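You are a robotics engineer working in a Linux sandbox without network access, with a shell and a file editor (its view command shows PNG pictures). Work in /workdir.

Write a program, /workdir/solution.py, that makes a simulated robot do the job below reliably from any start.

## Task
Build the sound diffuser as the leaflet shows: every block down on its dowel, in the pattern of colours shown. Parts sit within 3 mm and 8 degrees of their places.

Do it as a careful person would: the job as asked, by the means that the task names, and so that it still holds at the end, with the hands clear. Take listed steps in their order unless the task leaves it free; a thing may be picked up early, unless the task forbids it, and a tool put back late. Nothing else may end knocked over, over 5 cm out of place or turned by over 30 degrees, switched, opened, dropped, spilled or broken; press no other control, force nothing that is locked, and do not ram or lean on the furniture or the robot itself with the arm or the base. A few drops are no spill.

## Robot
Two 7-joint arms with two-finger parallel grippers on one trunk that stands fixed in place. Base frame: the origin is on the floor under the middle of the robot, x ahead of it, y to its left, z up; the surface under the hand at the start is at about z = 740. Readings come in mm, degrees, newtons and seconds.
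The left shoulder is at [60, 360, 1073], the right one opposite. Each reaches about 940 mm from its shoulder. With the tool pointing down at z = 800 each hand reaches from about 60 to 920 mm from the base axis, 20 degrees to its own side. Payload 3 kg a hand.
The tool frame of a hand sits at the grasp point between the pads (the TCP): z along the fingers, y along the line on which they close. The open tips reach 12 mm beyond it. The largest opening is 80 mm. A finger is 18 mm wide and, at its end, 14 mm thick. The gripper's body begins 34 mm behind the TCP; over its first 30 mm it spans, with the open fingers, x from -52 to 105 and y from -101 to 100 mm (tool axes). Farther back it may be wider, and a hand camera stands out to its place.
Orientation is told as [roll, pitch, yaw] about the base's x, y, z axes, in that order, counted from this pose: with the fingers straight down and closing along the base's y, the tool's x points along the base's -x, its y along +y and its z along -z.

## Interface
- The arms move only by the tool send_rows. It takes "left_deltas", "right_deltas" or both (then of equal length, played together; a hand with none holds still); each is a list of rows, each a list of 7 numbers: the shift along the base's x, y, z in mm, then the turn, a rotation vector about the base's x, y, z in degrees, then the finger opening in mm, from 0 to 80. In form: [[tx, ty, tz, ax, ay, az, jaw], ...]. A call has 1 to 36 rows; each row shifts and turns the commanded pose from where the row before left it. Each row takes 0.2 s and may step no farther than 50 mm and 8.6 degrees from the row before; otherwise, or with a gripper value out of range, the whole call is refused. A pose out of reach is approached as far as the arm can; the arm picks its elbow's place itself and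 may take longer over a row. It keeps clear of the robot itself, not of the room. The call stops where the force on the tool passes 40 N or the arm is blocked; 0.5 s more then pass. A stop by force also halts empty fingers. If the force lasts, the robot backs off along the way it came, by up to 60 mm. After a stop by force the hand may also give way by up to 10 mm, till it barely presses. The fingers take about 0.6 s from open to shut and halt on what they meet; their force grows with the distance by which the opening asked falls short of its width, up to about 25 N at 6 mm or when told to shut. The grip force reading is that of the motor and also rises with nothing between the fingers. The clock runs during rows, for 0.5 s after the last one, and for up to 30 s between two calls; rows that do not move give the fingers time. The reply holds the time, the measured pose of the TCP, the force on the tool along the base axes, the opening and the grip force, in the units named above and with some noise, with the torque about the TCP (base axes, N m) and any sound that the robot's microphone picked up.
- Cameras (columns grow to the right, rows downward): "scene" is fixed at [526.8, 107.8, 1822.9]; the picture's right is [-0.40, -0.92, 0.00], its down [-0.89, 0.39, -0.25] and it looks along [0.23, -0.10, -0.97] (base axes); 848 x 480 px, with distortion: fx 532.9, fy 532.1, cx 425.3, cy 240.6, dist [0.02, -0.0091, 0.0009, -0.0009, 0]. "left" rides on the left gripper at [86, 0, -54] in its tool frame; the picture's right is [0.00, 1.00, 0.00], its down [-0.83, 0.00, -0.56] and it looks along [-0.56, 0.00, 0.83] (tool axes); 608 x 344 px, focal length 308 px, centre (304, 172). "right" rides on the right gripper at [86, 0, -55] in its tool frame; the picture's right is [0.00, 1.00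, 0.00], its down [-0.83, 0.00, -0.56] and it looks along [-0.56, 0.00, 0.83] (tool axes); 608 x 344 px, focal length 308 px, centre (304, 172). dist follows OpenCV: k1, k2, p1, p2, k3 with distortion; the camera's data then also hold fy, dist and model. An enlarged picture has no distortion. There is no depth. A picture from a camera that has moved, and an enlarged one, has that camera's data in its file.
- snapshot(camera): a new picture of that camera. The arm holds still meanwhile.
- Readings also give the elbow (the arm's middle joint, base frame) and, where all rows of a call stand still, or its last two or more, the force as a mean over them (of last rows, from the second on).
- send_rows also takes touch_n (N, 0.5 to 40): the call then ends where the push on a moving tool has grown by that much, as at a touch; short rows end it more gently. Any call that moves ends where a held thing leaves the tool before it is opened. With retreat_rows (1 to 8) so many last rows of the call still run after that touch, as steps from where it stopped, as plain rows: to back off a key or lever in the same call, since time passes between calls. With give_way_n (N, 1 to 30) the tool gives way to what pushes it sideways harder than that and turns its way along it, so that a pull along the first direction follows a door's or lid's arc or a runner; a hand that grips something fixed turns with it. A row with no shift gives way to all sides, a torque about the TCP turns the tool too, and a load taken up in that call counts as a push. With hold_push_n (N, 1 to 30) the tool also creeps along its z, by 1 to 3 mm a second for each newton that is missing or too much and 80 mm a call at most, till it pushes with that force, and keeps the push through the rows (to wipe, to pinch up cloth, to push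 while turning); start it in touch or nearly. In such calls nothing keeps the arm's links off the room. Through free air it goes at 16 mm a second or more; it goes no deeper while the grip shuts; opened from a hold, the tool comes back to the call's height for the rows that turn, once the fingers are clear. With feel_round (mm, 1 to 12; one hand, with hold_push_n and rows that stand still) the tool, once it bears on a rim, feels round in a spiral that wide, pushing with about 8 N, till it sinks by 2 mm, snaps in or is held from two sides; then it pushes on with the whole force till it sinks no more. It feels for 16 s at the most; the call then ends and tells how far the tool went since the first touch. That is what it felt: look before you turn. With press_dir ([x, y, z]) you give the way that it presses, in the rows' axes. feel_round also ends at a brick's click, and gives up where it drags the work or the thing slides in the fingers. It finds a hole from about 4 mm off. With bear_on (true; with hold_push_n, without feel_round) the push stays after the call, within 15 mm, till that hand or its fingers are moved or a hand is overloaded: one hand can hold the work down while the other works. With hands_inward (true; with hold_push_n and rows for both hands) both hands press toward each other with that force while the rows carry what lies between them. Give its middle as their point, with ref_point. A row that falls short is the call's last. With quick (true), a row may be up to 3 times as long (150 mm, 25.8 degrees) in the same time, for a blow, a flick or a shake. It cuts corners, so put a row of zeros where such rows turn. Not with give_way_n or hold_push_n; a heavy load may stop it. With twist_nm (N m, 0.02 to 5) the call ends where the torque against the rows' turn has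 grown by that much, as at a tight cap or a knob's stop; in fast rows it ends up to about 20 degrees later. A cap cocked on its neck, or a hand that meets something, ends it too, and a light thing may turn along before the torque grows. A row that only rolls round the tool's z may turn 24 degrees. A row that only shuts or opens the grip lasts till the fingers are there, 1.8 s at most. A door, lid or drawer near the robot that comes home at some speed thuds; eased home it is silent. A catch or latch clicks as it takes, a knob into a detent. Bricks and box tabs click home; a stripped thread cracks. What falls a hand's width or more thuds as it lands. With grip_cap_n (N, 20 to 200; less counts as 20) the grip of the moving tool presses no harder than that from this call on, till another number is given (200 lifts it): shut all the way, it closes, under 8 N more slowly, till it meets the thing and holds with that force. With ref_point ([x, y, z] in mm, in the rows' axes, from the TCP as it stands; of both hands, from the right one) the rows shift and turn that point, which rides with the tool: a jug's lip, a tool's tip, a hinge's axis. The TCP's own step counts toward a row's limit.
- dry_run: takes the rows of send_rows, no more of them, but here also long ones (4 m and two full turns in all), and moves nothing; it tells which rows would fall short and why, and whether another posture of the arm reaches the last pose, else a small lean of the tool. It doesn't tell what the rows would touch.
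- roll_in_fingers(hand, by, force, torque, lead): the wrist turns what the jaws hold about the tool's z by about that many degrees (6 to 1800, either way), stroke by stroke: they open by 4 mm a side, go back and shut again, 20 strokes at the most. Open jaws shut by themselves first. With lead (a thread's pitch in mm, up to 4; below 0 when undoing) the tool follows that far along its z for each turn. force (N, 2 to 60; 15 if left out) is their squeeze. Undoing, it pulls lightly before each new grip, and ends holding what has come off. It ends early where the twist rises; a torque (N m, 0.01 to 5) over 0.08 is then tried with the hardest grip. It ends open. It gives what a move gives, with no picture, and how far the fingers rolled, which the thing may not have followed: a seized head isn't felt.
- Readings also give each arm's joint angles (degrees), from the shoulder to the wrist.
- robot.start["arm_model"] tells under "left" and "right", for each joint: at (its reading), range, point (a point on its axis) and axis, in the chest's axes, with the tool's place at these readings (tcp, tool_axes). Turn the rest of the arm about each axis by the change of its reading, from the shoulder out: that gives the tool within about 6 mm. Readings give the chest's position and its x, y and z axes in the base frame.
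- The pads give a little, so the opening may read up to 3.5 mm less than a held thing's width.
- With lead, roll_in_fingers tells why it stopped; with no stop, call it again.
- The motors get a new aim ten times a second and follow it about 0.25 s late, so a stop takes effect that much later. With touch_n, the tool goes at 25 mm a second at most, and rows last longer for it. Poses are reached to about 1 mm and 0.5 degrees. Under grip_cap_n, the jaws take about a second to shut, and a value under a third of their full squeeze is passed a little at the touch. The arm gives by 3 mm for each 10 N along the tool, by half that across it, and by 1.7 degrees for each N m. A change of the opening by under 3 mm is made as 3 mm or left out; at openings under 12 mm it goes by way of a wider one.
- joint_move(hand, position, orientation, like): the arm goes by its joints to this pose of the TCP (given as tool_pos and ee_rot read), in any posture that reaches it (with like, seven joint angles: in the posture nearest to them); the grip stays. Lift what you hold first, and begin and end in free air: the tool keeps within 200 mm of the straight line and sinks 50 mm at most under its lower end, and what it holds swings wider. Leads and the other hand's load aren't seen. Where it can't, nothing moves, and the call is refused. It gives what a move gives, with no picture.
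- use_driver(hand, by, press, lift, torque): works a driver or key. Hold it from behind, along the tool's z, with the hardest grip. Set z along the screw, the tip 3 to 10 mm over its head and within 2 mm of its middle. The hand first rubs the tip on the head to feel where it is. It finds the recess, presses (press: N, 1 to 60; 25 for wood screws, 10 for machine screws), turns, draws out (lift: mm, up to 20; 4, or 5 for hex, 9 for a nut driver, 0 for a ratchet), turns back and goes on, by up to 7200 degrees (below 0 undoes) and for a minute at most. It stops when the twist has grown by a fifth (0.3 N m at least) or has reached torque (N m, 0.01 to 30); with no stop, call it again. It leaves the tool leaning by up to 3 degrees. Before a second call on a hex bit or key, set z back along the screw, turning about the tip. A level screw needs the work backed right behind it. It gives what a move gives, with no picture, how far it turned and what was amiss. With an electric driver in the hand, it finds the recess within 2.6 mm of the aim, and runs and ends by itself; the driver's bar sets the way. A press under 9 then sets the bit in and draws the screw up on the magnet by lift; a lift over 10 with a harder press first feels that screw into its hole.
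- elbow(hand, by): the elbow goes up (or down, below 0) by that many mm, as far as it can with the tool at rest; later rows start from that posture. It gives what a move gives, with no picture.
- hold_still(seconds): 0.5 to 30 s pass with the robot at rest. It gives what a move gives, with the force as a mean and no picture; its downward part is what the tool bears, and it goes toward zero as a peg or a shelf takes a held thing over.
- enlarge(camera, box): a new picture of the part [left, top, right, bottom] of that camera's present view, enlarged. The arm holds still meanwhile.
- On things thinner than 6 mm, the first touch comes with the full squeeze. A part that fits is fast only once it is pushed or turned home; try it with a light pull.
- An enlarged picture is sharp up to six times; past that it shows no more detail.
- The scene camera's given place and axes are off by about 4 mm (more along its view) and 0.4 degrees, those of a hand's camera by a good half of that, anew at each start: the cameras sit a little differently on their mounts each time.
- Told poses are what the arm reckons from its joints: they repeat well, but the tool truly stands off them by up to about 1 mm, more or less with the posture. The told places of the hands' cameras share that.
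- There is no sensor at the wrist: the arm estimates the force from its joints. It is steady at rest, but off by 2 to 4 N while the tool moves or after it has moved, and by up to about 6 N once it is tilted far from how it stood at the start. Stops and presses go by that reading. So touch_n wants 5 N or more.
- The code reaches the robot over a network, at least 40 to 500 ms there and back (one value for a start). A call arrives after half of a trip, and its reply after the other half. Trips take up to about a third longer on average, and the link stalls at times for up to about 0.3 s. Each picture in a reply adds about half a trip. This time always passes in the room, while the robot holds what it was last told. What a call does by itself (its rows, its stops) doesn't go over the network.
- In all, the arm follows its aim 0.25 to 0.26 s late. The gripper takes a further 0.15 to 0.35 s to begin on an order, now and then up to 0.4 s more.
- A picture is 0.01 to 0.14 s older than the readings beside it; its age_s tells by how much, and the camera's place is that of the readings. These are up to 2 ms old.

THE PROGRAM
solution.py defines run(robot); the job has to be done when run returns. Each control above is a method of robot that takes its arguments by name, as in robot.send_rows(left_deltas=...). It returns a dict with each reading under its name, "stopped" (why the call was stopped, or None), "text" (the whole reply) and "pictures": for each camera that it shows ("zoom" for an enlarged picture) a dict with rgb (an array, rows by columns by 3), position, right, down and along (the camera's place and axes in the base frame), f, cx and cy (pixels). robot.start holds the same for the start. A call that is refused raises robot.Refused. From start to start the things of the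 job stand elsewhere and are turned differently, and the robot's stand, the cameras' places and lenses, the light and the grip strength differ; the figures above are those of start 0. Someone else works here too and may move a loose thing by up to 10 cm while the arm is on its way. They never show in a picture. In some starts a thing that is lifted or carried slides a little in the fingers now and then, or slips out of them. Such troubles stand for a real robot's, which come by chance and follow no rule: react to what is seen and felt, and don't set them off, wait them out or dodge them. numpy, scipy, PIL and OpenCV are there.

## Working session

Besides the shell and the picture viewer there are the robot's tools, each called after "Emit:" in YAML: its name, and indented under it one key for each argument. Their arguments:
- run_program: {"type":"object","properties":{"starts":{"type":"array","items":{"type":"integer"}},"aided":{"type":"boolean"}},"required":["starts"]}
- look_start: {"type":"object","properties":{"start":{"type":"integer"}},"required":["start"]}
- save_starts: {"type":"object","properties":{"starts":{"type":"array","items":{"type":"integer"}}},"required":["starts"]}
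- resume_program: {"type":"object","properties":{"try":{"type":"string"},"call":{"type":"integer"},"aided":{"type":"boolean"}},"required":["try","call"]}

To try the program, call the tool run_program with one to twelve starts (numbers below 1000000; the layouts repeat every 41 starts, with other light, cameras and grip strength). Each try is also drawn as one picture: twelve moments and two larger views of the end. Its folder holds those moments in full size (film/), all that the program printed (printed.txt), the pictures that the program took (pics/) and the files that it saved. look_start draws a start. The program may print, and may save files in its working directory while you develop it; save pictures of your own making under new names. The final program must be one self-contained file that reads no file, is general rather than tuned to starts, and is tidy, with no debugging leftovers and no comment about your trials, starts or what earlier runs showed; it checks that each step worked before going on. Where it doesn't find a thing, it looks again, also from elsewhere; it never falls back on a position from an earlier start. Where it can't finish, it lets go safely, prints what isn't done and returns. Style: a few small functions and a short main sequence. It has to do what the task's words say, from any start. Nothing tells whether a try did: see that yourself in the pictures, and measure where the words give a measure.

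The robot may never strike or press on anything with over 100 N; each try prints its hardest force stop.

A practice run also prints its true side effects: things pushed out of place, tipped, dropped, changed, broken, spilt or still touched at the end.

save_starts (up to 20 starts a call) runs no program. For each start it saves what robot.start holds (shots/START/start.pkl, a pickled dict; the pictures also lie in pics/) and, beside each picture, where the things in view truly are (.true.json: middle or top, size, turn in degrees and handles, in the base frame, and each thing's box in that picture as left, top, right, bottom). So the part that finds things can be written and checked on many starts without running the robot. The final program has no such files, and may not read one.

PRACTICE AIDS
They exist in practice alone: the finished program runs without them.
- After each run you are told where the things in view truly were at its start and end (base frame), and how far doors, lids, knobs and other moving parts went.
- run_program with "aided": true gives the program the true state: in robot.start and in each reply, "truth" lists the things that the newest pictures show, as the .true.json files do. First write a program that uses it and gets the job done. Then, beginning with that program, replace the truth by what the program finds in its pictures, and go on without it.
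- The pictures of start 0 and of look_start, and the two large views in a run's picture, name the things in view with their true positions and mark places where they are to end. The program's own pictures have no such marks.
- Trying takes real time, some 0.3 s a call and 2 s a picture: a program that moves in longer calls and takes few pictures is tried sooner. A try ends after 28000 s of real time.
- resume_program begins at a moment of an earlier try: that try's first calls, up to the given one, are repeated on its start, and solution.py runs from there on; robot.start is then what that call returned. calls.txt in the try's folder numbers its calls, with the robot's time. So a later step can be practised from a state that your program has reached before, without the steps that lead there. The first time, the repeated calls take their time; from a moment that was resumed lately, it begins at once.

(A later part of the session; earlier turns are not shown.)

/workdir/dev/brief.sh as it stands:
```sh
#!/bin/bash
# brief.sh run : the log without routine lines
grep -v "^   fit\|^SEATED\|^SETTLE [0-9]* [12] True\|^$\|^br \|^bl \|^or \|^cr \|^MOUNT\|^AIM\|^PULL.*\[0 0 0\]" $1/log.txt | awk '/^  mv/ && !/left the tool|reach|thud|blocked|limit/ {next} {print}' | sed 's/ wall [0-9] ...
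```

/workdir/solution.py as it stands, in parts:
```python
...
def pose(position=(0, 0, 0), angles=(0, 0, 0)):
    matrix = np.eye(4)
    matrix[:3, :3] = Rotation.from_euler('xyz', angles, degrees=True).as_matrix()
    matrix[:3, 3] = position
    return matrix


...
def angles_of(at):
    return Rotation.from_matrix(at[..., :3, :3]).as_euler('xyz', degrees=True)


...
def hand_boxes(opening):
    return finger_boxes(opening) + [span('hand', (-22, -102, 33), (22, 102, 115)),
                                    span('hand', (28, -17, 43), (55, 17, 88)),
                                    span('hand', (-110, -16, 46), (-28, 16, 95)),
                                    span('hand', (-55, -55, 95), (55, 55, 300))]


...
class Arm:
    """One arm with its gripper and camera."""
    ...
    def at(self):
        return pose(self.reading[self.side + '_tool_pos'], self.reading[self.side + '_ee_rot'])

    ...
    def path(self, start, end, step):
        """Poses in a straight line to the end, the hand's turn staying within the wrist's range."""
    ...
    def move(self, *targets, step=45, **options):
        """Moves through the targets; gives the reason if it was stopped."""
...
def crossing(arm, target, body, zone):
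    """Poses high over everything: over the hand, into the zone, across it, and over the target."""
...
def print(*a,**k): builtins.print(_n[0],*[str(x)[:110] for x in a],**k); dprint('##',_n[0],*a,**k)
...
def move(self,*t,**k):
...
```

Emit:
run_program:
  starts: [32,33,34,35,36,37,38,39]

```text
start 32: the program ran to its end; ended at 1067 s after 430 calls; force stops 0; side effects: none; picture: runs/026_start32/film.png
truly, at the start (base frame, mm): diffuser frame middle [666.0, 5.0, 755.0], turned -88.0 degrees; cream block middle [451.0, 431.0, 755.0], turned -19.0 degrees; orange block middle [472.0, -346.0, 767.0], turned 174.0 degrees; cream block middle [537.0, 238.0, 763.0], turned -13.0 degrees; blue block middle [744.0, 412.0, 788.0], turned -134.0 degrees; brown block middle [741.0, 339.0, 800.0], turned -92.0 degrees; orange block middle [701.0, -238.0, 775.0], turned -8.0 degrees; orange block middle [644.0, 336.0, 775.0], turned -82.0 degrees; brown block middle [731.0, -333.0, 800.0], turned 111.0 degrees; blue block middle [772.0, -269.0, 788.0], turned 89.0 degrees; cream block middle [479.0, -108.0, 755.0], turned 42.0 degrees; orange block middle [620.0, 430.0, 775.0], turned 174.0 degrees; blue block middle [647.0, -428.0, 788.0], turned -90.0 degrees; blue block middle [681.0, 432.0, 788.0], turned 179.0 degrees; cream block middle [527.0, 402.0, 763.0], turned 28.0 degrees; brown block middle [766.0, -455.0, 800.0], turned -37.0 degrees
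truly, at the end (base frame, mm): diffuser frame middle [666.0, 6.0, 755.0], turned -88.0 degrees; cream block middle [612.0, 25.0, 770.0], turned -88.0 degrees; orange block middle [616.0, -99.0, 782.0], turned -178.0 degrees; cream block middle [699.0, -96.0, 770.0], turned 2.0 degrees; blue block middle [657.0, -97.0, 795.0], turned 92.0 degrees; brown block middle [694.0, 27.0, 807.0], turned -88.0 degrees; orange block middle [696.0, -14.0, 782.0], turned -178.0 degrees; orange block middle [651.0, 108.0, 782.0], turned 2.0 degrees; brown block middle [615.0, -58.0, 807.0], turned -178.0 degrees; blue block middle [653.0, 26.0, 795.0], turned 92.0 degrees; cream block middle [610.0, 107.0, 770.0], turned 2.0 degrees; orange block middle [611.0, 66.0, 782.0], turned 92.0 degrees; blue block middle [614.0, -16.0, 795.0], turned 2.0 degrees; blue block middle [692.0, 109.0, 795.0], turned -178.0 degrees; cream block middle [693.0, 68.0, 770.0], turned -88.0 degrees; brown block middle [697.0, -55.0, 807.0], turned 2.0 degrees
48 Setback: the left arm stopped in row 6 (left hand): the held thing left the tool; the commanded pose is now th
239 Setback: a orange block has moved.
430 wall 169 cpu 168 j -81..42 -25..64 -12..76 64..164 -48..41 10..119 -187..83

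start 33: the program ran to its end; ended at 1077 s after 378 calls; force stops 0; side effects: none; picture: runs/026_start33/film.png
truly, at the start (base frame, mm): diffuser frame middle [663.0, -96.0, 755.0], turned 164.0 degrees; cream block middle [428.0, 301.0, 755.0], turned 85.0 degrees; orange block middle [359.0, -461.0, 767.0], turned 23.0 degrees; cream block middle [528.0, 65.0, 755.0], turned 5.0 degrees; blue block middle [755.0, 241.0, 788.0], turned 29.0 degrees; brown block middle [843.0, 255.0, 792.0], turned -2.0 degrees; orange block middle [670.0, -351.0, 775.0], turned -93.0 degrees; orange block middle [630.0, 212.0, 775.0], turned -166.0 degrees; brown block middle [767.0, -418.0, 800.0], turned 27.0 degrees; blue block middle [734.0, -352.0, 788.0], turned 92.0 degrees; cream block middle [470.0, -304.0, 755.0], turned 9.0 degrees; orange block middle [635.0, 317.0, 775.0], turned 105.0 degrees; blue block middle [643.0, -502.0, 788.0], turned -98.0 degrees; blue block middle [694.0, 295.0, 788.0], turned -175.0 degrees; cream block middle [554.0, 285.0, 763.0], turned -97.0 degrees; brown block middle [753.0, -490.0, 800.0], turned -101.0 degrees
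truly, at the end (base frame, mm): diffuser frame middle [557.0, -84.0, 755.0], turned 163.0 degrees; cream block middle [449.0, -83.0, 770.0], turned -16.0 degrees; orange block middle [659.0, -102.0, 782.0], turned 73.0 degrees; cream block middle [608.0, -130.0, 770.0], turned -16.0 degrees; blue block middle [462.0, -43.0, 795.0], turned -17.0 degrees; brown block middle [619.0, -90.0, 807.0], turned -16.0 degrees; orange block middle [529.0, -106.0, 782.0], turned -17.0 degrees; orange block middle [473.0, -4.0, 782.0], turned 74.0 degrees; brown block middle [489.0, -95.0, 807.0], turned 73.0 degrees; blue block middle [580.0, -79.0, 795.0], turned 74.0 degrees; cream block middle [541.0, -67.0, 770.0], turned 73.0 degrees; orange block middle [631.0, -51.0, 782.0], turned 74.0 degrees; blue block middle [647.0, -142.0, 795.0], turned -17.0 degrees; blue block middle [552.0, -28.0, 795.0], turned 163.0 degrees; cream block middle [592.0, -39.0, 770.0], turned 164.0 degrees; brown block middle [568.0, -118.0, 807.0], turned -104.0 degrees
153 Setback: the left arm stopped in row 7 (left hand): the held thing left the tool; the commanded pose is now th
378 wall 182 cpu 168 j -27..50 -17..73 -16..51 52..165 -35..20 18..119 -186..72

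start 34: the program ran to its end; ended at 851 s after 342 calls; force stops 0; side effects: none; picture: runs/026_start34/film.png
truly, at the start (base frame, mm): diffuser frame middle [723.0, -35.0, 755.0], turned -167.0 degrees; cream block middle [496.0, 175.0, 755.0], turned -144.0 degrees; orange block middle [653.0, -495.0, 775.0], turned 118.0 degrees; cream block middle [598.0, 234.0, 763.0], turned -54.0 degrees; blue block middle [808.0, 369.0, 788.0], turned -81.0 degrees; brown block middle [696.0, 380.0, 800.0], turned -77.0 degrees; orange block middle [756.0, -295.0, 775.0], turned 131.0 degrees; orange block middle [740.0, 285.0, 775.0], turned 166.0 degrees; brown block middle [834.0, -378.0, 800.0], turned 166.0 degrees; blue block middle [837.0, -312.0, 788.0], turned 121.0 degrees; cream block middle [429.0, -269.0, 755.0], turned -65.0 degrees; orange block middle [678.0, 305.0, 775.0], turned -10.0 degrees; blue block middle [763.0, -495.0, 788.0], turned 87.0 degrees; blue block middle [675.0, 188.0, 788.0], turned -175.0 degrees; cream block middle [468.0, 258.0, 755.0], turned -178.0 degrees; brown block middle [842.0, -477.0, 800.0], turned 76.0 degrees
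truly, at the end (base frame, mm): diffuser frame middle [619.0, -23.0, 755.0], turned -166.0 degrees; cream block middle [526.0, -76.0, 770.0], turned -167.0 degrees; orange block middle [606.0, -56.0, 782.0], turned -167.0 degrees; cream block middle [686.0, -36.0, 770.0], turned -77.0 degrees; blue block middle [726.0, -27.0, 795.0], turned -166.0 degrees; brown block middle [646.0, -46.0, 807.0], turned -76.0 degrees; orange block middle [556.0, -26.0, 782.0], turned -166.0 degrees; orange block middle [666.0, 44.0, 782.0], turned 104.0 degrees; brown block middle [566.0, -66.0, 807.0], turned -167.0 degrees; blue block middle [516.0, -36.0, 795.0], turned 104.0 degrees; cream block middle [626.0, 34.0, 770.0], turned -76.0 degrees; orange block middle [716.0, 14.0, 782.0], turned 104.0 degrees; blue block middle [636.0, -6.0, 795.0], turned -166.0 degrees; blue block middle [586.0, 24.0, 795.0], turned 104.0 degrees; cream block middle [706.0, 53.0, 770.0], turned -166.0 degrees; brown block middle [676.0, 4.0, 807.0], turned 104.0 degrees
342 wall 198 cpu 121 j -12..46 -3..63 -18..30 53..152 -28..21 10..117 -169..81

start 35: the program ran to its end; ended at 1997 s after 772 calls; force stops 0; side effects: none; picture: runs/026_start35/film.png
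truly, at the start (base frame, mm): diffuser frame middle [670.0, -82.0, 755.0], turned 80.0 degrees; cream block middle [568.0, 277.0, 763.0], turned 160.0 degrees; orange block middle [593.0, -498.0, 775.0], turned -36.0 degrees; cream block middle [437.0, 268.0, 755.0], turned 146.0 degrees; blue block middle [723.0, 314.0, 788.0], turned -156.0 degrees; brown block middle [737.0, 245.0, 800.0], turned 130.0 degrees; orange block middle [679.0, -309.0, 775.0], turned 179.0 degrees; orange block middle [660.0, 235.0, 775.0], turned -83.0 degrees; brown block middle [723.0, -407.0, 800.0], turned -28.0 degrees; blue block middle [747.0, -336.0, 788.0], turned 73.0 degrees; cream block middle [425.0, -290.0, 755.0], turned -79.0 degrees; orange block middle [647.0, 315.0, 775.0], turned -111.0 degrees; blue block middle [683.0, -495.0, 788.0], turned 32.0 degrees; blue block middle [652.0, 172.0, 788.0], turned -105.0 degrees; cream block middle [359.0, 84.0, 755.0], turned 33.0 degrees; brown block middle [758.0, -499.0, 800.0], turned -87.0 degrees
truly, at the end (base frame, mm): diffuser frame middle [597.0, -82.0, 755.0], turned 79.0 degrees; cream block middle [557.0, -137.0, 770.0], turned 79.0 degrees; orange block middle [638.0, -152.0, 782.0], turned 80.0 degrees; cream block middle [645.0, -112.0, 770.0], turned 79.0 degrees; blue block middle [627.0, 18.0, 795.0], turned 169.0 degrees; brown block middle [580.0, -16.0, 807.0], turned 79.0 degrees; orange block middle [620.0, -23.0, 782.0], turned -101.0 degrees; orange block middle [572.0, -56.0, 782.0], turned 169.0 degrees; brown block middle [597.0, -145.0, 807.0], turned -10.0 degrees; blue block middle [549.0, -178.0, 795.0], turned -10.0 degrees; cream block middle [587.0, 25.0, 770.0], turned -101.0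 degrees; orange block middle [668.0, 10.0, 782.0], turned 169.0 degrees; blue block middle [605.0, -104.0, 795.0], turned 80.0 degrees; blue block middle [653.0, -72.0, 795.0], turned 169.0 degrees; cream block middle [630.0, -193.0, 770.0], turned -11.0 degrees; brown block middle [660.0, -31.0, 807.0], turned -11.0 degrees
56 Setback: a cream block has moved.
86 Setback: the left arm stopped in row 12 (left hand): the arm was blocked (forearm on something outside); the c
118 Setback: the left arm stopped in row 13 (left hand): the arm was blocked (forearm on something outside); the c
187 Setback: the left arm fell short.
276 Setback: the right arm stopped in row 7 (right hand): the held thing left the tool; the commanded pose is now 
351 Setback: the right arm stopped in row 9 (right hand): the held thing left the tool; the commanded pose is now 
488 Setback: the left arm stopped in row 4 (left hand): the held thing left the tool; the commanded pose is now th
529 Setback: the left arm stopped in row 9 (left hand): the held thing left the tool; the commanded pose is now th
772 wall 75 cpu 358 j -103..73 -18..82 -19..120 26..168 -52..73 -5..122 -188..104

start 36: the program ran to its end; ended at 844 s after 360 calls; force stops 0; side effects: none; picture: runs/026_start36/film.png
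truly, at the start (base frame, mm): diffuser frame middle [764.0, 156.0, 755.0], turned -6.0 degrees; cream block middle [540.0, 451.0, 755.0], turned 49.0 degrees; orange block middle [678.0, -326.0, 775.0], turned -121.0 degrees; cream block middle [513.0, 366.0, 755.0], turned 173.0 degrees; blue block middle [858.0, 519.0, 788.0], turned -81.0 degrees; brown block middle [726.0, 362.0, 800.0], turned 1.0 degrees; orange block middle [737.0, -155.0, 775.0], turned -167.0 degrees; orange block middle [776.0, 442.0, 775.0], turned -3.0 degrees; brown block middle [852.0, -238.0, 800.0], turned -130.0 degrees; blue block middle [821.0, -132.0, 788.0], turned -132.0 degrees; cream block middle [630.0, 1.0, 755.0], turned -19.0 degrees; orange block middle [740.0, 505.0, 775.0], turned 167.0 degrees; blue block middle [749.0, -296.0, 788.0], turned -79.0 degrees; blue block middle [796.0, 386.0, 788.0], turned -97.0 degrees; cream block middle [521.0, 286.0, 755.0], turned 168.0 degrees; brown block middle [821.0, -305.0, 800.0], turned 102.0 degrees
truly, at the end (base frame, mm): diffuser frame middle [599.0, 143.0, 755.0], turned -5.0 degrees; cream block middle [618.0, 130.0, 770.0], turned -5.0 degrees; orange block middle [495.0, 141.0, 782.0], turned -95.0 degrees; cream block middle [540.0, 178.0, 770.0], turned 85.0 degrees; blue block middle [700.0, 122.0, 795.0], turned 175.0 degrees; brown block middle [581.0, 175.0, 807.0], turned -6.0 degrees; orange block middle [532.0, 96.0, 782.0], turned -96.0 degrees; orange block middle [659.0, 126.0, 782.0], turned 85.0 degrees; brown block middle [655.0, 85.0, 807.0], turned 175.0 degrees; blue block middle [577.0, 133.0, 795.0], turned -96.0 degrees; cream block middle [704.0, 163.0, 770.0], turned -6.0 degrees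; orange block middle [622.0, 171.0, 782.0], turned 85.0 degrees; blue block middle [614.0, 89.0, 795.0], turned -6.0 degrees; blue block middle [499.0, 182.0, 795.0], turned 175.0 degrees; cream block middle [573.0, 92.0, 770.0], turned 84.0 degrees; brown block middle [536.0, 137.0, 807.0], turned -96.0 degrees
360 wall 335 cpu 115 j -20..43 -3..66 -13..28 51..147 -30..16 12..117 -168..57

start 37: the program ran to its end; ended at 803 s after 340 calls; force stops 0; side effects: none; picture: runs/026_start37/film.png
truly, at the start (base frame, mm): diffuser frame middle [759.0, -70.0, 755.0], turned -91.0 degrees; cream block middle [628.0, 322.0, 763.0], turned 148.0 degrees; orange block middle [693.0, -448.0, 775.0], turned 69.0 degrees; cream block middle [654.0, 182.0, 763.0], turned -98.0 degrees; blue block middle [871.0, 346.0, 788.0], turned -113.0 degrees; brown block middle [850.0, 268.0, 800.0], turned -93.0 degrees; orange block middle [745.0, -299.0, 775.0], turned 49.0 degrees; orange block middle [752.0, 267.0, 775.0], turned -82.0 degrees; brown block middle [871.0, -336.0, 800.0], turned -95.0 degrees; blue block middle [834.0, -254.0, 788.0], turned -82.0 degrees; cream block middle [552.0, -280.0, 755.0], turned -169.0 degrees; orange block middle [768.0, 346.0, 775.0], turned 95.0 degrees; blue block middle [776.0, -459.0, 788.0], turned 96.0 degrees; blue block middle [721.0, 188.0, 788.0], turned 159.0 degrees; cream block middle [566.0, 141.0, 755.0], turned 6.0 degrees; brown block middle [841.0, -467.0, 800.0], turned -177.0 degrees
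truly, at the end (base frame, mm): diffuser frame middle [656.0, -35.0, 755.0], turned -91.0 degrees; cream block middle [604.0, 70.0, 770.0], turned 89.0 degrees; orange block middle [642.0, -96.0, 782.0], turned 178.0 degrees; cream block middle [686.0, 26.0, 770.0], turned 179.0 degrees; blue block middle [642.0, -137.0, 795.0], turned 178.0 degrees; brown block middle [685.0, -15.0, 807.0], turned -91.0 degrees; orange block middle [600.0, -136.0, 782.0], turned 88.0 degrees; orange block middle [603.0, 28.0, 782.0], turned 179.0 degrees; brown block middle [684.0, -97.0, 807.0], turned -1.0 degrees; blue block middle [644.0, -14.0, 795.0], turned -91.0 degrees; cream block middle [683.0, -138.0, 770.0], turned -91.0 degrees; orange block middle [645.0, 69.0, 782.0], turned -1.0 degrees; blue block middle [602.0, -54.0, 795.0], turned 179.0 degrees; blue block middle [687.0, 68.0, 795.0], turned 179.0 degrees; cream block middle [603.0, -13.0, 770.0], turned -91.0 degrees; brown block middle [601.0, -95.0, 807.0], turned -91.0 degrees
340 wall 228 cpu 109 j -22..42 -3..68 -23..36 52..138 -35..22 17..118 -168..62

start 38: the program ran to its end; ended at 1908 s after 698 calls; force stops 0; side effects: none; picture: runs/026_start38/film.png
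truly, at the start (base frame, mm): diffuser frame middle [677.0, -74.0, 755.0], turned -14.0 degrees; cream block middle [612.0, 369.0, 763.0], turned -86.0 degrees; orange block middle [449.0, -339.0, 767.0], turned -173.0 degrees; cream block middle [503.0, 244.0, 755.0], turned -106.0 degrees; blue block middle [795.0, 376.0, 788.0], turned 59.0 degrees; brown block middle [808.0, 285.0, 800.0], turned -94.0 degrees; orange block middle [722.0, -286.0, 775.0], turned -97.0 degrees; orange block middle [708.0, 258.0, 775.0], turned -6.0 degrees; brown block middle [812.0, -409.0, 800.0], turned -159.0 degrees; blue block middle [784.0, -272.0, 788.0], turned -174.0 degrees; cream block middle [596.0, -281.0, 763.0], turned -158.0 degrees; orange block middle [691.0, 322.0, 775.0], turned 162.0 degrees; blue block middle [693.0, -432.0, 788.0], turned 24.0 degrees; blue block middle [710.0, 201.0, 788.0], turned -92.0 degrees; cream block middle [581.0, 303.0, 763.0], turned 105.0 degrees; brown block middle [788.0, -478.0, 800.0], turned 167.0 degrees
truly, at the end (base frame, mm): diffuser frame middle [588.0, -25.0, 755.0], turned -14.0 degrees; cream block middle [535.0, 18.0, 770.0], turned 166.0 degrees; orange block middle [675.0, -102.0, 782.0], turned -104.0 degrees; cream block middle [475.0, -52.0, 770.0], turned 166.0 degrees; blue block middle [565.0, -32.0, 795.0], turned -14.0 degrees; brown block middle [655.0, -12.0, 807.0], turned -104.0 degrees; orange block middle [485.0, -12.0, 782.0], turned -15.0 degrees; orange block middle [645.0, -52.0, 782.0], turned 76.0 degrees; brown block middle [525.0, -22.0, 807.0], turned -15.0 degrees; blue block middle [595.0, -82.0, 795.0], turned -104.0 degrees; cream block middle [555.0, -72.0, 770.0], turned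 -104.0 degrees; orange block middle [615.0, -2.0, 782.0], turned 76.0 degrees; blue block middle [685.0, -62.0, 795.0], turned 166.0 degrees; blue block middle [495.0, 28.0, 795.0], turned -105.0 degrees; cream block middle [695.0, -22.0, 770.0], turned -14.0 degrees; brown block middle [635.0, -92.0, 807.0], turned 76.0 degrees
61 Setback: the right arm stopped in row 7 (right hand): the held thing left the tool; the commanded pose is now 
204 Setback: the right arm stopped in row 12 (right hand): the held thing left the tool; the commanded pose is now
325 Setback: the left arm stopped in row 4 (left hand): the held thing left the tool; the commanded pose is now th
400 Setback: the right arm stopped in row 16 (right hand): the held thing left the tool; the commanded pose is now
540 Setback: the right arm stopped in row 9 (right hand): the held thing left the tool; the commanded pose is now 
698 wall 203 cpu 336 j -42..41 -27..61 -29..58 64..168 -40..24 4..119 -184..95

start 39: the program ran to its end; ended at 848 s after 339 calls; force stops 0; side effects: none; picture: runs/026_start39/film.png
truly, at the start (base frame, mm): diffuser frame middle [675.0, 32.0, 755.0], turned 170.0 degrees; cream block middle [562.0, 469.0, 763.0], turned -86.0 degrees; orange block middle [449.0, -275.0, 767.0], turned -65.0 degrees; cream block middle [569.0, 389.0, 763.0], turned -51.0 degrees; blue block middle [758.0, 469.0, 788.0], turned -81.0 degrees; brown block middle [744.0, 218.0, 792.0], turned 12.0 degrees; orange block middle [623.0, -267.0, 775.0], turned 41.0 degrees; orange block middle [660.0, 385.0, 775.0], turned -83.0 degrees; brown block middle [771.0, -231.0, 800.0], turned 5.0 degrees; blue block middle [745.0, -144.0, 788.0], turned 87.0 degrees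; cream block middle [525.0, -184.0, 763.0], turned 29.0 degrees; orange block middle [660.0, 469.0, 775.0], turned -98.0 degrees; blue block middle [627.0, -355.0, 788.0], turned -123.0 degrees; blue block middle [640.0, 307.0, 788.0], turned -60.0 degrees; cream block middle [432.0, 264.0, 755.0], turned -177.0 degrees; brown block middle [757.0, -333.0, 800.0], turned -82.0 degrees
truly, at the end (base frame, mm): diffuser frame middle [615.0, -4.0, 755.0], turned 171.0 degrees; cream block middle [597.0, 11.0, 770.0], turned 171.0 degrees; orange block middle [719.0, -8.0, 782.0], turned -9.0 degrees; cream block middle [725.0, 32.0, 770.0], turned -99.0 degrees; blue block middle [603.0, 51.0, 795.0], turned 171.0 degrees; brown block middle [678.0, -2.0, 807.0], turned 81.0 degrees; orange block middle [590.0, -30.0, 782.0], turned -9.0 degrees; orange block middle [685.0, 38.0, 782.0], turned -9.0 degrees; brown block middle [549.0, -23.0, 807.0], turned -9.0 degrees; blue block middle [637.0, 4.0, 795.0], turned 81.0 degrees; cream block middle [644.0, 45.0, 770.0], turned -9.0 degrees; orange block middle [522.0, 65.0, 782.0], turned 171.0 degrees; blue block middle [712.0, -49.0, 795.0], turned -99.0 degrees; blue block middle [516.0, 24.0, 795.0], turned 171.0 degrees; cream block middle [671.0, -43.0, 770.0], turned 171.0 degrees; brown block middle [631.0, -36.0, 807.0], turned -9.0 degrees
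339 wall 290 cpu 112 j -20..52 -6..60 -10..34 68..156 -29..14 10..117 -168..68
```

```bash
cd /workdir; dev/brief.sh runs/026_start35 230 | head -50; sed -n 78,90p runs/026_start35/calls.txt | cut -c1-200; ls runs/026_start35/film
```

```text
FRAME [681.56 -84.54 79.78] 0.88
FRAME [681.45 -84.52 79.79] 0.88
FRAME [681.45 -84.53 79.8 ] 0.88
SURVEY 26 18 0
PULL [681.45 -84.53 740 0 0 79.8 ] [-75 0 0] []
PLAN 36 right cream [359 83 755.] -> (2, 0) [ 630 -193 770.] lean 0>0 grip [0 9 0.] 0>0 score 10.4
PLAN 51 left cream [ 425 -291 755.] -> (0, 5) [585 25 770.] lean 0>0 grip [0 9 0.] 0>0 score 10.0
## 56 Setback: a cream block has moved.
FRAME [607.03 -84.5 79.78] 0.86
ELBOW 83 left [262.1, 151.2, 1223.1] [262.1, 151.2, 1223.1] 0.1 80.1
 mv 86 l t244 [ 473.3 65.4 1030.6 -0.1 -0.3 -55.6] err [-126.7 -244.6 -79.4] F [-0.7, 1.2, 0.7] w 80.1 the arm was blocked (forearm on somethi ['the left forearm leant on something, up to 56 N', 'hardest press of base, trunk or ar
## 86 Setback: the left arm the arm was blocked (forearm on something outside); the commanded pose is now the measured one.
UNWIND 89 left [-55.8, 39.6, 100.0, 127.2, -42.7, 67.4, 10.8] [8.2, -4.3, 9.7, 126.8, 1.1, 57.4, 17.2] None
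FRAME [606.93 -84.51 79.75] 0.87
ELBOW 110 left [242.9, 151.1, 1245.0] [189.8, 127.1, 1261.1] 1.3 80.1
ELBOW 115 left [254.9, 149.1, 1227.8] [255.0, 148.8, 1228.9] 0.2 80.1
 mv 118 l t326 [ 480.3 77.8 1041.8 0 0 -57.5] err [-119.7 -232.2 -78.2] F [0.3, 1.9, 1.2] w 80.1 the arm was blocked (forearm on somethi ['the left forearm leant on something, up to 54 N', 'hardest press of base, trunk or arm so f
## 118 Setback: the left arm the arm was blocked (forearm on something outside); the commanded pose is now the measured one.
UNWIND 121 left [-58.1, 38.9, 101.5, 126.3, -41.2, 68.8, 6.5] [14.3, -4.1, 3.7, 126.6, 0.4, 57.5, 17.8] None
ELBOW 137 right [163.0, -447.8, 1370.0] [163.0, -430.8, 1375.0] 0.5 80.1
FRAME [607.02 -84.54 79.77] 0.85
UNWIND 141 right [-86.6, 1.2, 105.2, 114.9, -20.3, 34.2, -148.1] [9.6, -4.3, 8.4, 126.8, 0.9, 57.3, 17.3] None
ELBOW 145 left [237.0, 148.2, 1247.0] [224.0, 142.1, 1252.1] 0.1 80.1
STRAY 158 cream [ 378 -312 752.] 6 cr 0.65 [ 378 -321]; ([ 378  -321  754  -0  1  11.]), 'lean 1', 'hole 0.00 -0.78') 6s
SURVEY 158 17 1
PLAN 158 right cream [ 562 -394 763.] -> (1, 3) [611 -64 770.] lean 0>0 grip [0 9 0.] 0>0 score 15.9
PLAN 173 left cream [ 378 -321 755.] -> (0, 5) [585 25 770.] lean 0>0 grip [0 9 0.] 0>0 score 9.9
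 mv 181 l t484 [ 488.4 -319.4 789.5 -0.2 -0.1 -78.6] err [ -97.1 -344.6 -119.5] F [-0.6, 1.4, 0.8] w 39.6 ['left hand out of reach, approached as far as the arm can: row 5 (row 5: the arm is stretched; short by 4.0 mm and 0.0 degr
## 187 Setback: the left arm fell short.
FRAME [606.97 -84.57 79.74] 0.84
STRAY 221 cream [ 378 -312 752.] 6 cr 0.61 [ 378 -322]; ([ 378  -322  754  0  3  11.]), 'lean 3', 'hole 0.00 -0.75') 6s
SURVEY 221 16 2
PLAN 221 left cream [ 378 -322 755.] -> (0, 5) [585 24 770.] lean 0>0 grip [0 9 0.] 0>0 score 9.9
PLAN 237 left cream [567 276 763.] -> (0, 1) [ 555 -137 770.] lean 0>0 grip [0 9 0.] 0>0 score 9.1
PLAN 253 left cream [434 264 755.] -> (2, 2) [ 645 -112 770.] lean 0>0 grip [0 9 0.] 0>0 score 7.1
PLAN 268 right orange [ 593 -499 776.] -> (2, 1) [ 638 -152 782.] lean 0>0 grip [ 0 18.5 0 ] 0>0 score 14.3
 mv 276 r t725 [ 593.6 -420.6 891.5 0.1 0.1 -36.2] err [ -44 -268.3 -39.6] F [-0.7, -1.3, 1.1] w 0.0 the held thing left the tool; the comma ['hardest press of base, trunk or arm so far: 40 N']
## 276 Setback: the right arm the held thing left the tool; the commanded pose is now the measured one.
FRAME [607.75 -84.63 79.34] 0.81
STRAY 312 orange [ 594 -420 752.] 7 or 0.89 [ 593 -416]; ([ 593  -416  776  1  0  -36.]), 'lean 1', 'hole 0.00 -1.06') 7s
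SURVEY 312 13 5
PLAN 312 right orange [ 593 -416 776.] -> (2, 1) [ 637 -153 782.] lean 0>0 grip [ 0 18.5 0 ] 0>0 score 14.2
PLAN 327 left orange [646 314 776.] -> (2, 5) [668 10 782.] lean 0>0 grip [ 0 18.5 0 ] 0>0 score 13.9
PLAN 343 right orange [ 679 -309 776.] -> (0, 3) [571 -56 782.] lean 0>0 grip [-11 18.5 0 ] 0>0 score 10.6
 mv 351 r t914 [ 639.2 -256.5 931.4 -0.1 -0.6 -3.4] err [ 79.7 -202.3 0.4] F [-1.3, -1.8, -0.6] w 0.0 the held thing left the tool; the comma ['heard: thud', 'hardest press of base, trunk or arm so far: 40 N']
## 351 Setback: the right arm the held thing left the tool; the commanded pose is now the measured one.
FRAME [607.78 -84.46 79.41] 0.81
ELBOW 384 right [250.0, -403.0, 1335.1] [248.9, -374.1, 1339.0] 0.3 79.5
STRAY 388 orange [ 666 -330 752.] 7 or 0.84 [ 674 -331]; ([ 674  -331  768  91  -0  -82.]), 'lean 91', 'hole 0.00 -0.10') 8s
SURVEY 388 11 7
78 227.1 s send_rows
79 228.2 s elbow
80 228.4 s snapshot
81 233.1 s send_rows
82 233.3 s snapshot
83 238.2 s send_rows
84 239.2 s elbow
85 239.4 s snapshot
86 243.5 s send_rows
87 244.4 s send_rows
88 245.3 s send_rows
89 246.4 s send_rows
90 247.5 s send_rows
00_0s.png
01_42s.png
02_138s.png
03_197s.png
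04_305s.png
05_482s.png
06_669s.png
07_1039s.png
08_1214s.png
09_1431s.png
10_1763s.png
11_1997s.png
```

View /workdir/runs/026_start35/film.png

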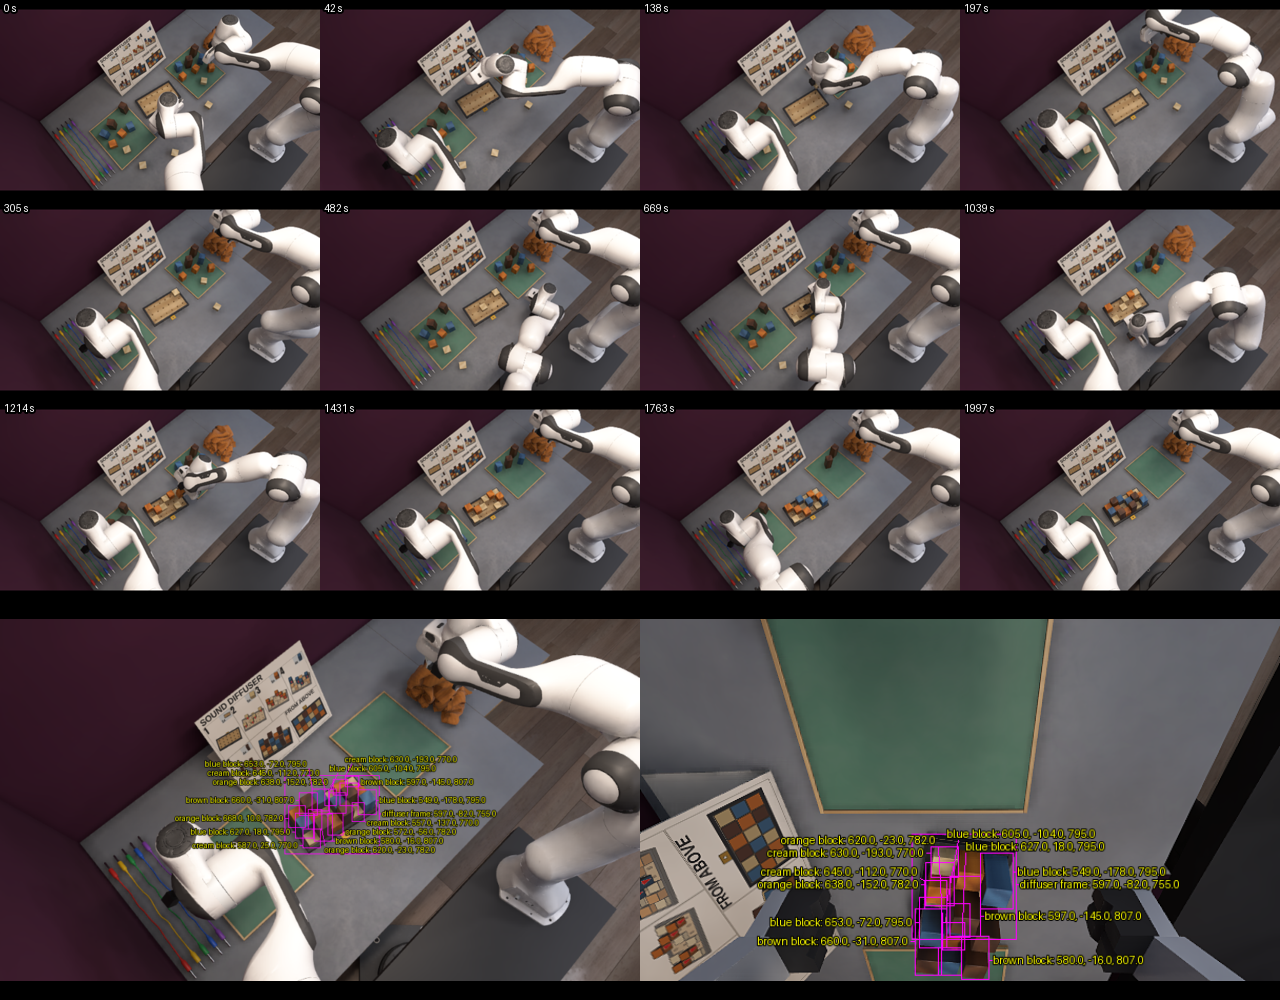

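```bash
cd /workdir; grep -n "mv 86\|mv 118\|mv 18[1-7]" runs/026_start35/log.txt | cut -c1-620; cat src/[a-y]_*.py > solution.py; cat >> solution.py <<'E'

def run(robot):
    np.set_printoptions(precision=0,suppress=True,linewidth=200)
    a=Arm(robot,'left')
    def show(tag): print(tag,np.r_[a.at[:3,3],angles_of(a.at)],np.array(a.reading['left_joint angles']),np.array(a.reading['left_elbow']),a.reading['stopped'] if 'stopped' in a.reading else '')
    show('start')
    rest=pose((600,310,1110),(0,0,-90))
    way=crossing(a,rest,hand_boxes(80),(-np.inf,(720,np.inf)))
    pts=a.path(a.at,way[0],45)+a.path(way[0],way[3],45)
    for p in pts:
        a.move(p); show('')
        if a.reading['left_elbow'][1]>420: break
    a.reading=robot.elbow(hand='left',by=200); show('elbow')
E
```

```text
45:  mv 86 l t244 [ 473.3   65.4 1030.6   -0.1   -0.3  -55.6] err [-126.7 -244.6  -79.4] F [-0.7, 1.2, 0.7] w 80.1 stopped in row 12 (left hand): the arm was blocked (forearm on somethi ['the left forearm leant on something, up to 56 N', 'hardest press of base, trunk or arm so far: 40 N']
68:  mv 118 l t326 [ 480.3   77.8 1041.8    0.     0.   -57.5] err [-119.7 -232.2  -78.2] F [0.3, 1.9, 1.2] w 80.1 stopped in row 13 (left hand): the arm was blocked (forearm on somethi ['the left forearm leant on something, up to 54 N', 'hardest press of base, trunk or arm so far: 40 N']
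131:  mv 181 l t484 [ 488.4 -319.4  789.5   -0.2   -0.1  -78.6] err [ -97.1 -344.6 -119.5] F [-0.6, 1.4, 0.8] w 39.6  ['left hand out of reach, approached as far as the arm can: row 5 (row 5: the arm is stretched; short by 4.0 mm and 0.0 degrees)', 'hardest press of base, trunk or arm so far: 40 N']
132:  mv 182 l t488 [ 378.5 -320.1  909.1    0.2    0.   -78.7] err [-0.5  0.4 -0. ] F [-0.7, 0.8, -0.1] w 39.6  ['hardest press of base, trunk or arm so far: 40 N']
134:  mv 184 l t494 [ 379.3 -320.6  779.2    0.2    1.   -78.7] err [ 0.9 -0.   0.3] F [-1.0, 0.3, 0.7] w 39.6  ['hardest press of base, trunk or arm so far: 40 N']
135:  mv 185 l t497 [ 378.2 -321.3  764.4    0.1    0.7  -78.7] err [-0.2 -0.7  3.5] F [-1.1, 1.9, 6.0] w 39.6  ['hardest press of base, trunk or arm so far: 40 N']
136:  mv 186 l t498 [ 378.1 -321.3  764.4    0.     0.7  -78.7] err [0. 0. 0.] F [-0.6, 1.0, 1.5] w 44.7  ['hardest press of base, trunk or arm so far: 40 N']
137:  mv 187 l t500 [ 378.  -321.4  795.4    0.2    1.3  -78.7] err [-0.1 -0.1 -4. ] F [-0.9, 0.7, 0.3] w 44.7  ['hardest press of base, trunk or arm so far: 40 N']
```

Emit:
resume_program:
  try: "runs/026_start35"
  call: 85

```text
start 35: the program ran to its end; ended at 251 s after 10 calls; force stops 0; side effects: none; picture: runs/027_start35/film.png
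truly, at the start (base frame, mm): diffuser frame middle [670.0, -82.0, 755.0], turned 80.0 degrees; cream block middle [568.0, 277.0, 763.0], turned 160.0 degrees; orange block middle [593.0, -498.0, 775.0], turned -36.0 degrees; cream block middle [437.0, 268.0, 755.0], turned 146.0 degrees; blue block middle [723.0, 314.0, 788.0], turned -156.0 degrees; brown block middle [737.0, 245.0, 800.0], turned 130.0 degrees; orange block middle [679.0, -309.0, 775.0], turned 179.0 degrees; orange block middle [660.0, 235.0, 775.0], turned -83.0 degrees; brown block middle [723.0, -407.0, 800.0], turned -28.0 degrees; blue block middle [747.0, -336.0, 788.0], turned 73.0 degrees; cream block middle [425.0, -290.0, 755.0], turned -79.0 degrees; orange block middle [647.0, 315.0, 775.0], turned -111.0 degrees; blue block middle [683.0, -495.0, 788.0], turned 32.0 degrees; blue block middle [652.0, 172.0, 788.0], turned -105.0 degrees; cream block middle [359.0, 84.0, 755.0], turned 33.0 degrees; brown block middle [758.0, -499.0, 800.0], turned -87.0 degrees
truly, at the end (base frame, mm): diffuser frame middle [596.0, -82.0, 755.0], turned 80.0 degrees; cream block middle [568.0, 277.0, 763.0], turned 160.0 degrees; orange block middle [593.0, -498.0, 775.0], turned -36.0 degrees; cream block middle [437.0, 268.0, 755.0], turned 146.0 degrees; blue block middle [723.0, 314.0, 788.0], turned -156.0 degrees; brown block middle [737.0, 245.0, 800.0], turned 130.0 degrees; orange block middle [679.0, -309.0, 775.0], turned 179.0 degrees; orange block middle [660.0, 235.0, 775.0], turned -83.0 degrees; brown block middle [723.0, -407.0, 800.0], turned -28.0 degrees; blue block middle [747.0, -336.0, 788.0], turned 73.0 degrees; cream block middle [379.0, -321.0, 755.0], turned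 -78.0 degrees; orange block middle [647.0, 315.0, 775.0], turned -111.0 degrees; blue block middle [683.0, -495.0, 788.0], turned 32.0 degrees; blue block middle [652.0, 172.0, 788.0], turned -105.0 degrees; cream block middle [630.0, -193.0, 770.0], turned -10.0 degrees; brown block middle [758.0, -499.0, 800.0], turned -87.0 degrees
start [ 278. -313.  905.   -0.    0.   -0.] [ 33.  53.  54.  85. -45.  65.  95.] [ 262.  151. 1223.] None
 [ 296. -276.  917.    0.    0.   -6.] [ 25.  49.  56.  94. -44.  63.  89.] [ 272.  183. 1247.] None
 [ 316. -239.  929.   -0.    0.  -11.] [ 17.  46.  61. 100. -44.  62.  82.] [ 283.  218. 1265.] None
 [ 334. -203.  941.   -0.   -0.  -16.] [  9.  42.  64. 107. -43.  60.  74.] [ 283.  250. 1285.] None
 [ 354. -166.  954.   -0.   -0.  -21.] [ -0.  39.  69. 112. -43.  60.  67.] [ 283.  283. 1299.] None
 [ 372. -130.  966.   -0.    0.  -27.] [ -9.  37.  74. 116. -41.  60.  58.] [ 278.  314. 1312.] None
 [392. -92. 977.  -0.  -0. -32.] [-19.  36.  80. 120. -41.  60.  50.] [ 272.  348. 1321.] None
 [410. -57. 990.  -0.   0. -37.] [-28.  35.  85. 122. -41.  61.  41.] [ 264.  377. 1327.] None
 [ 429.  -19. 1001.    0.    0.  -43.] [-38.  37.  91. 125. -42.  63.  33.] [ 260.  410. 1326.] None
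 [ 448.   17. 1013.   -0.    0.  -48.] [-46.  39.  95. 126. -43.  66.  24.] [ 253.  440. 1324.] None
elbow [ 448.   17. 1014.   -0.    0.  -48.] [-56.   8.  99. 129.  -9.  53.   0.] [ 144.  339. 1388.] None
```

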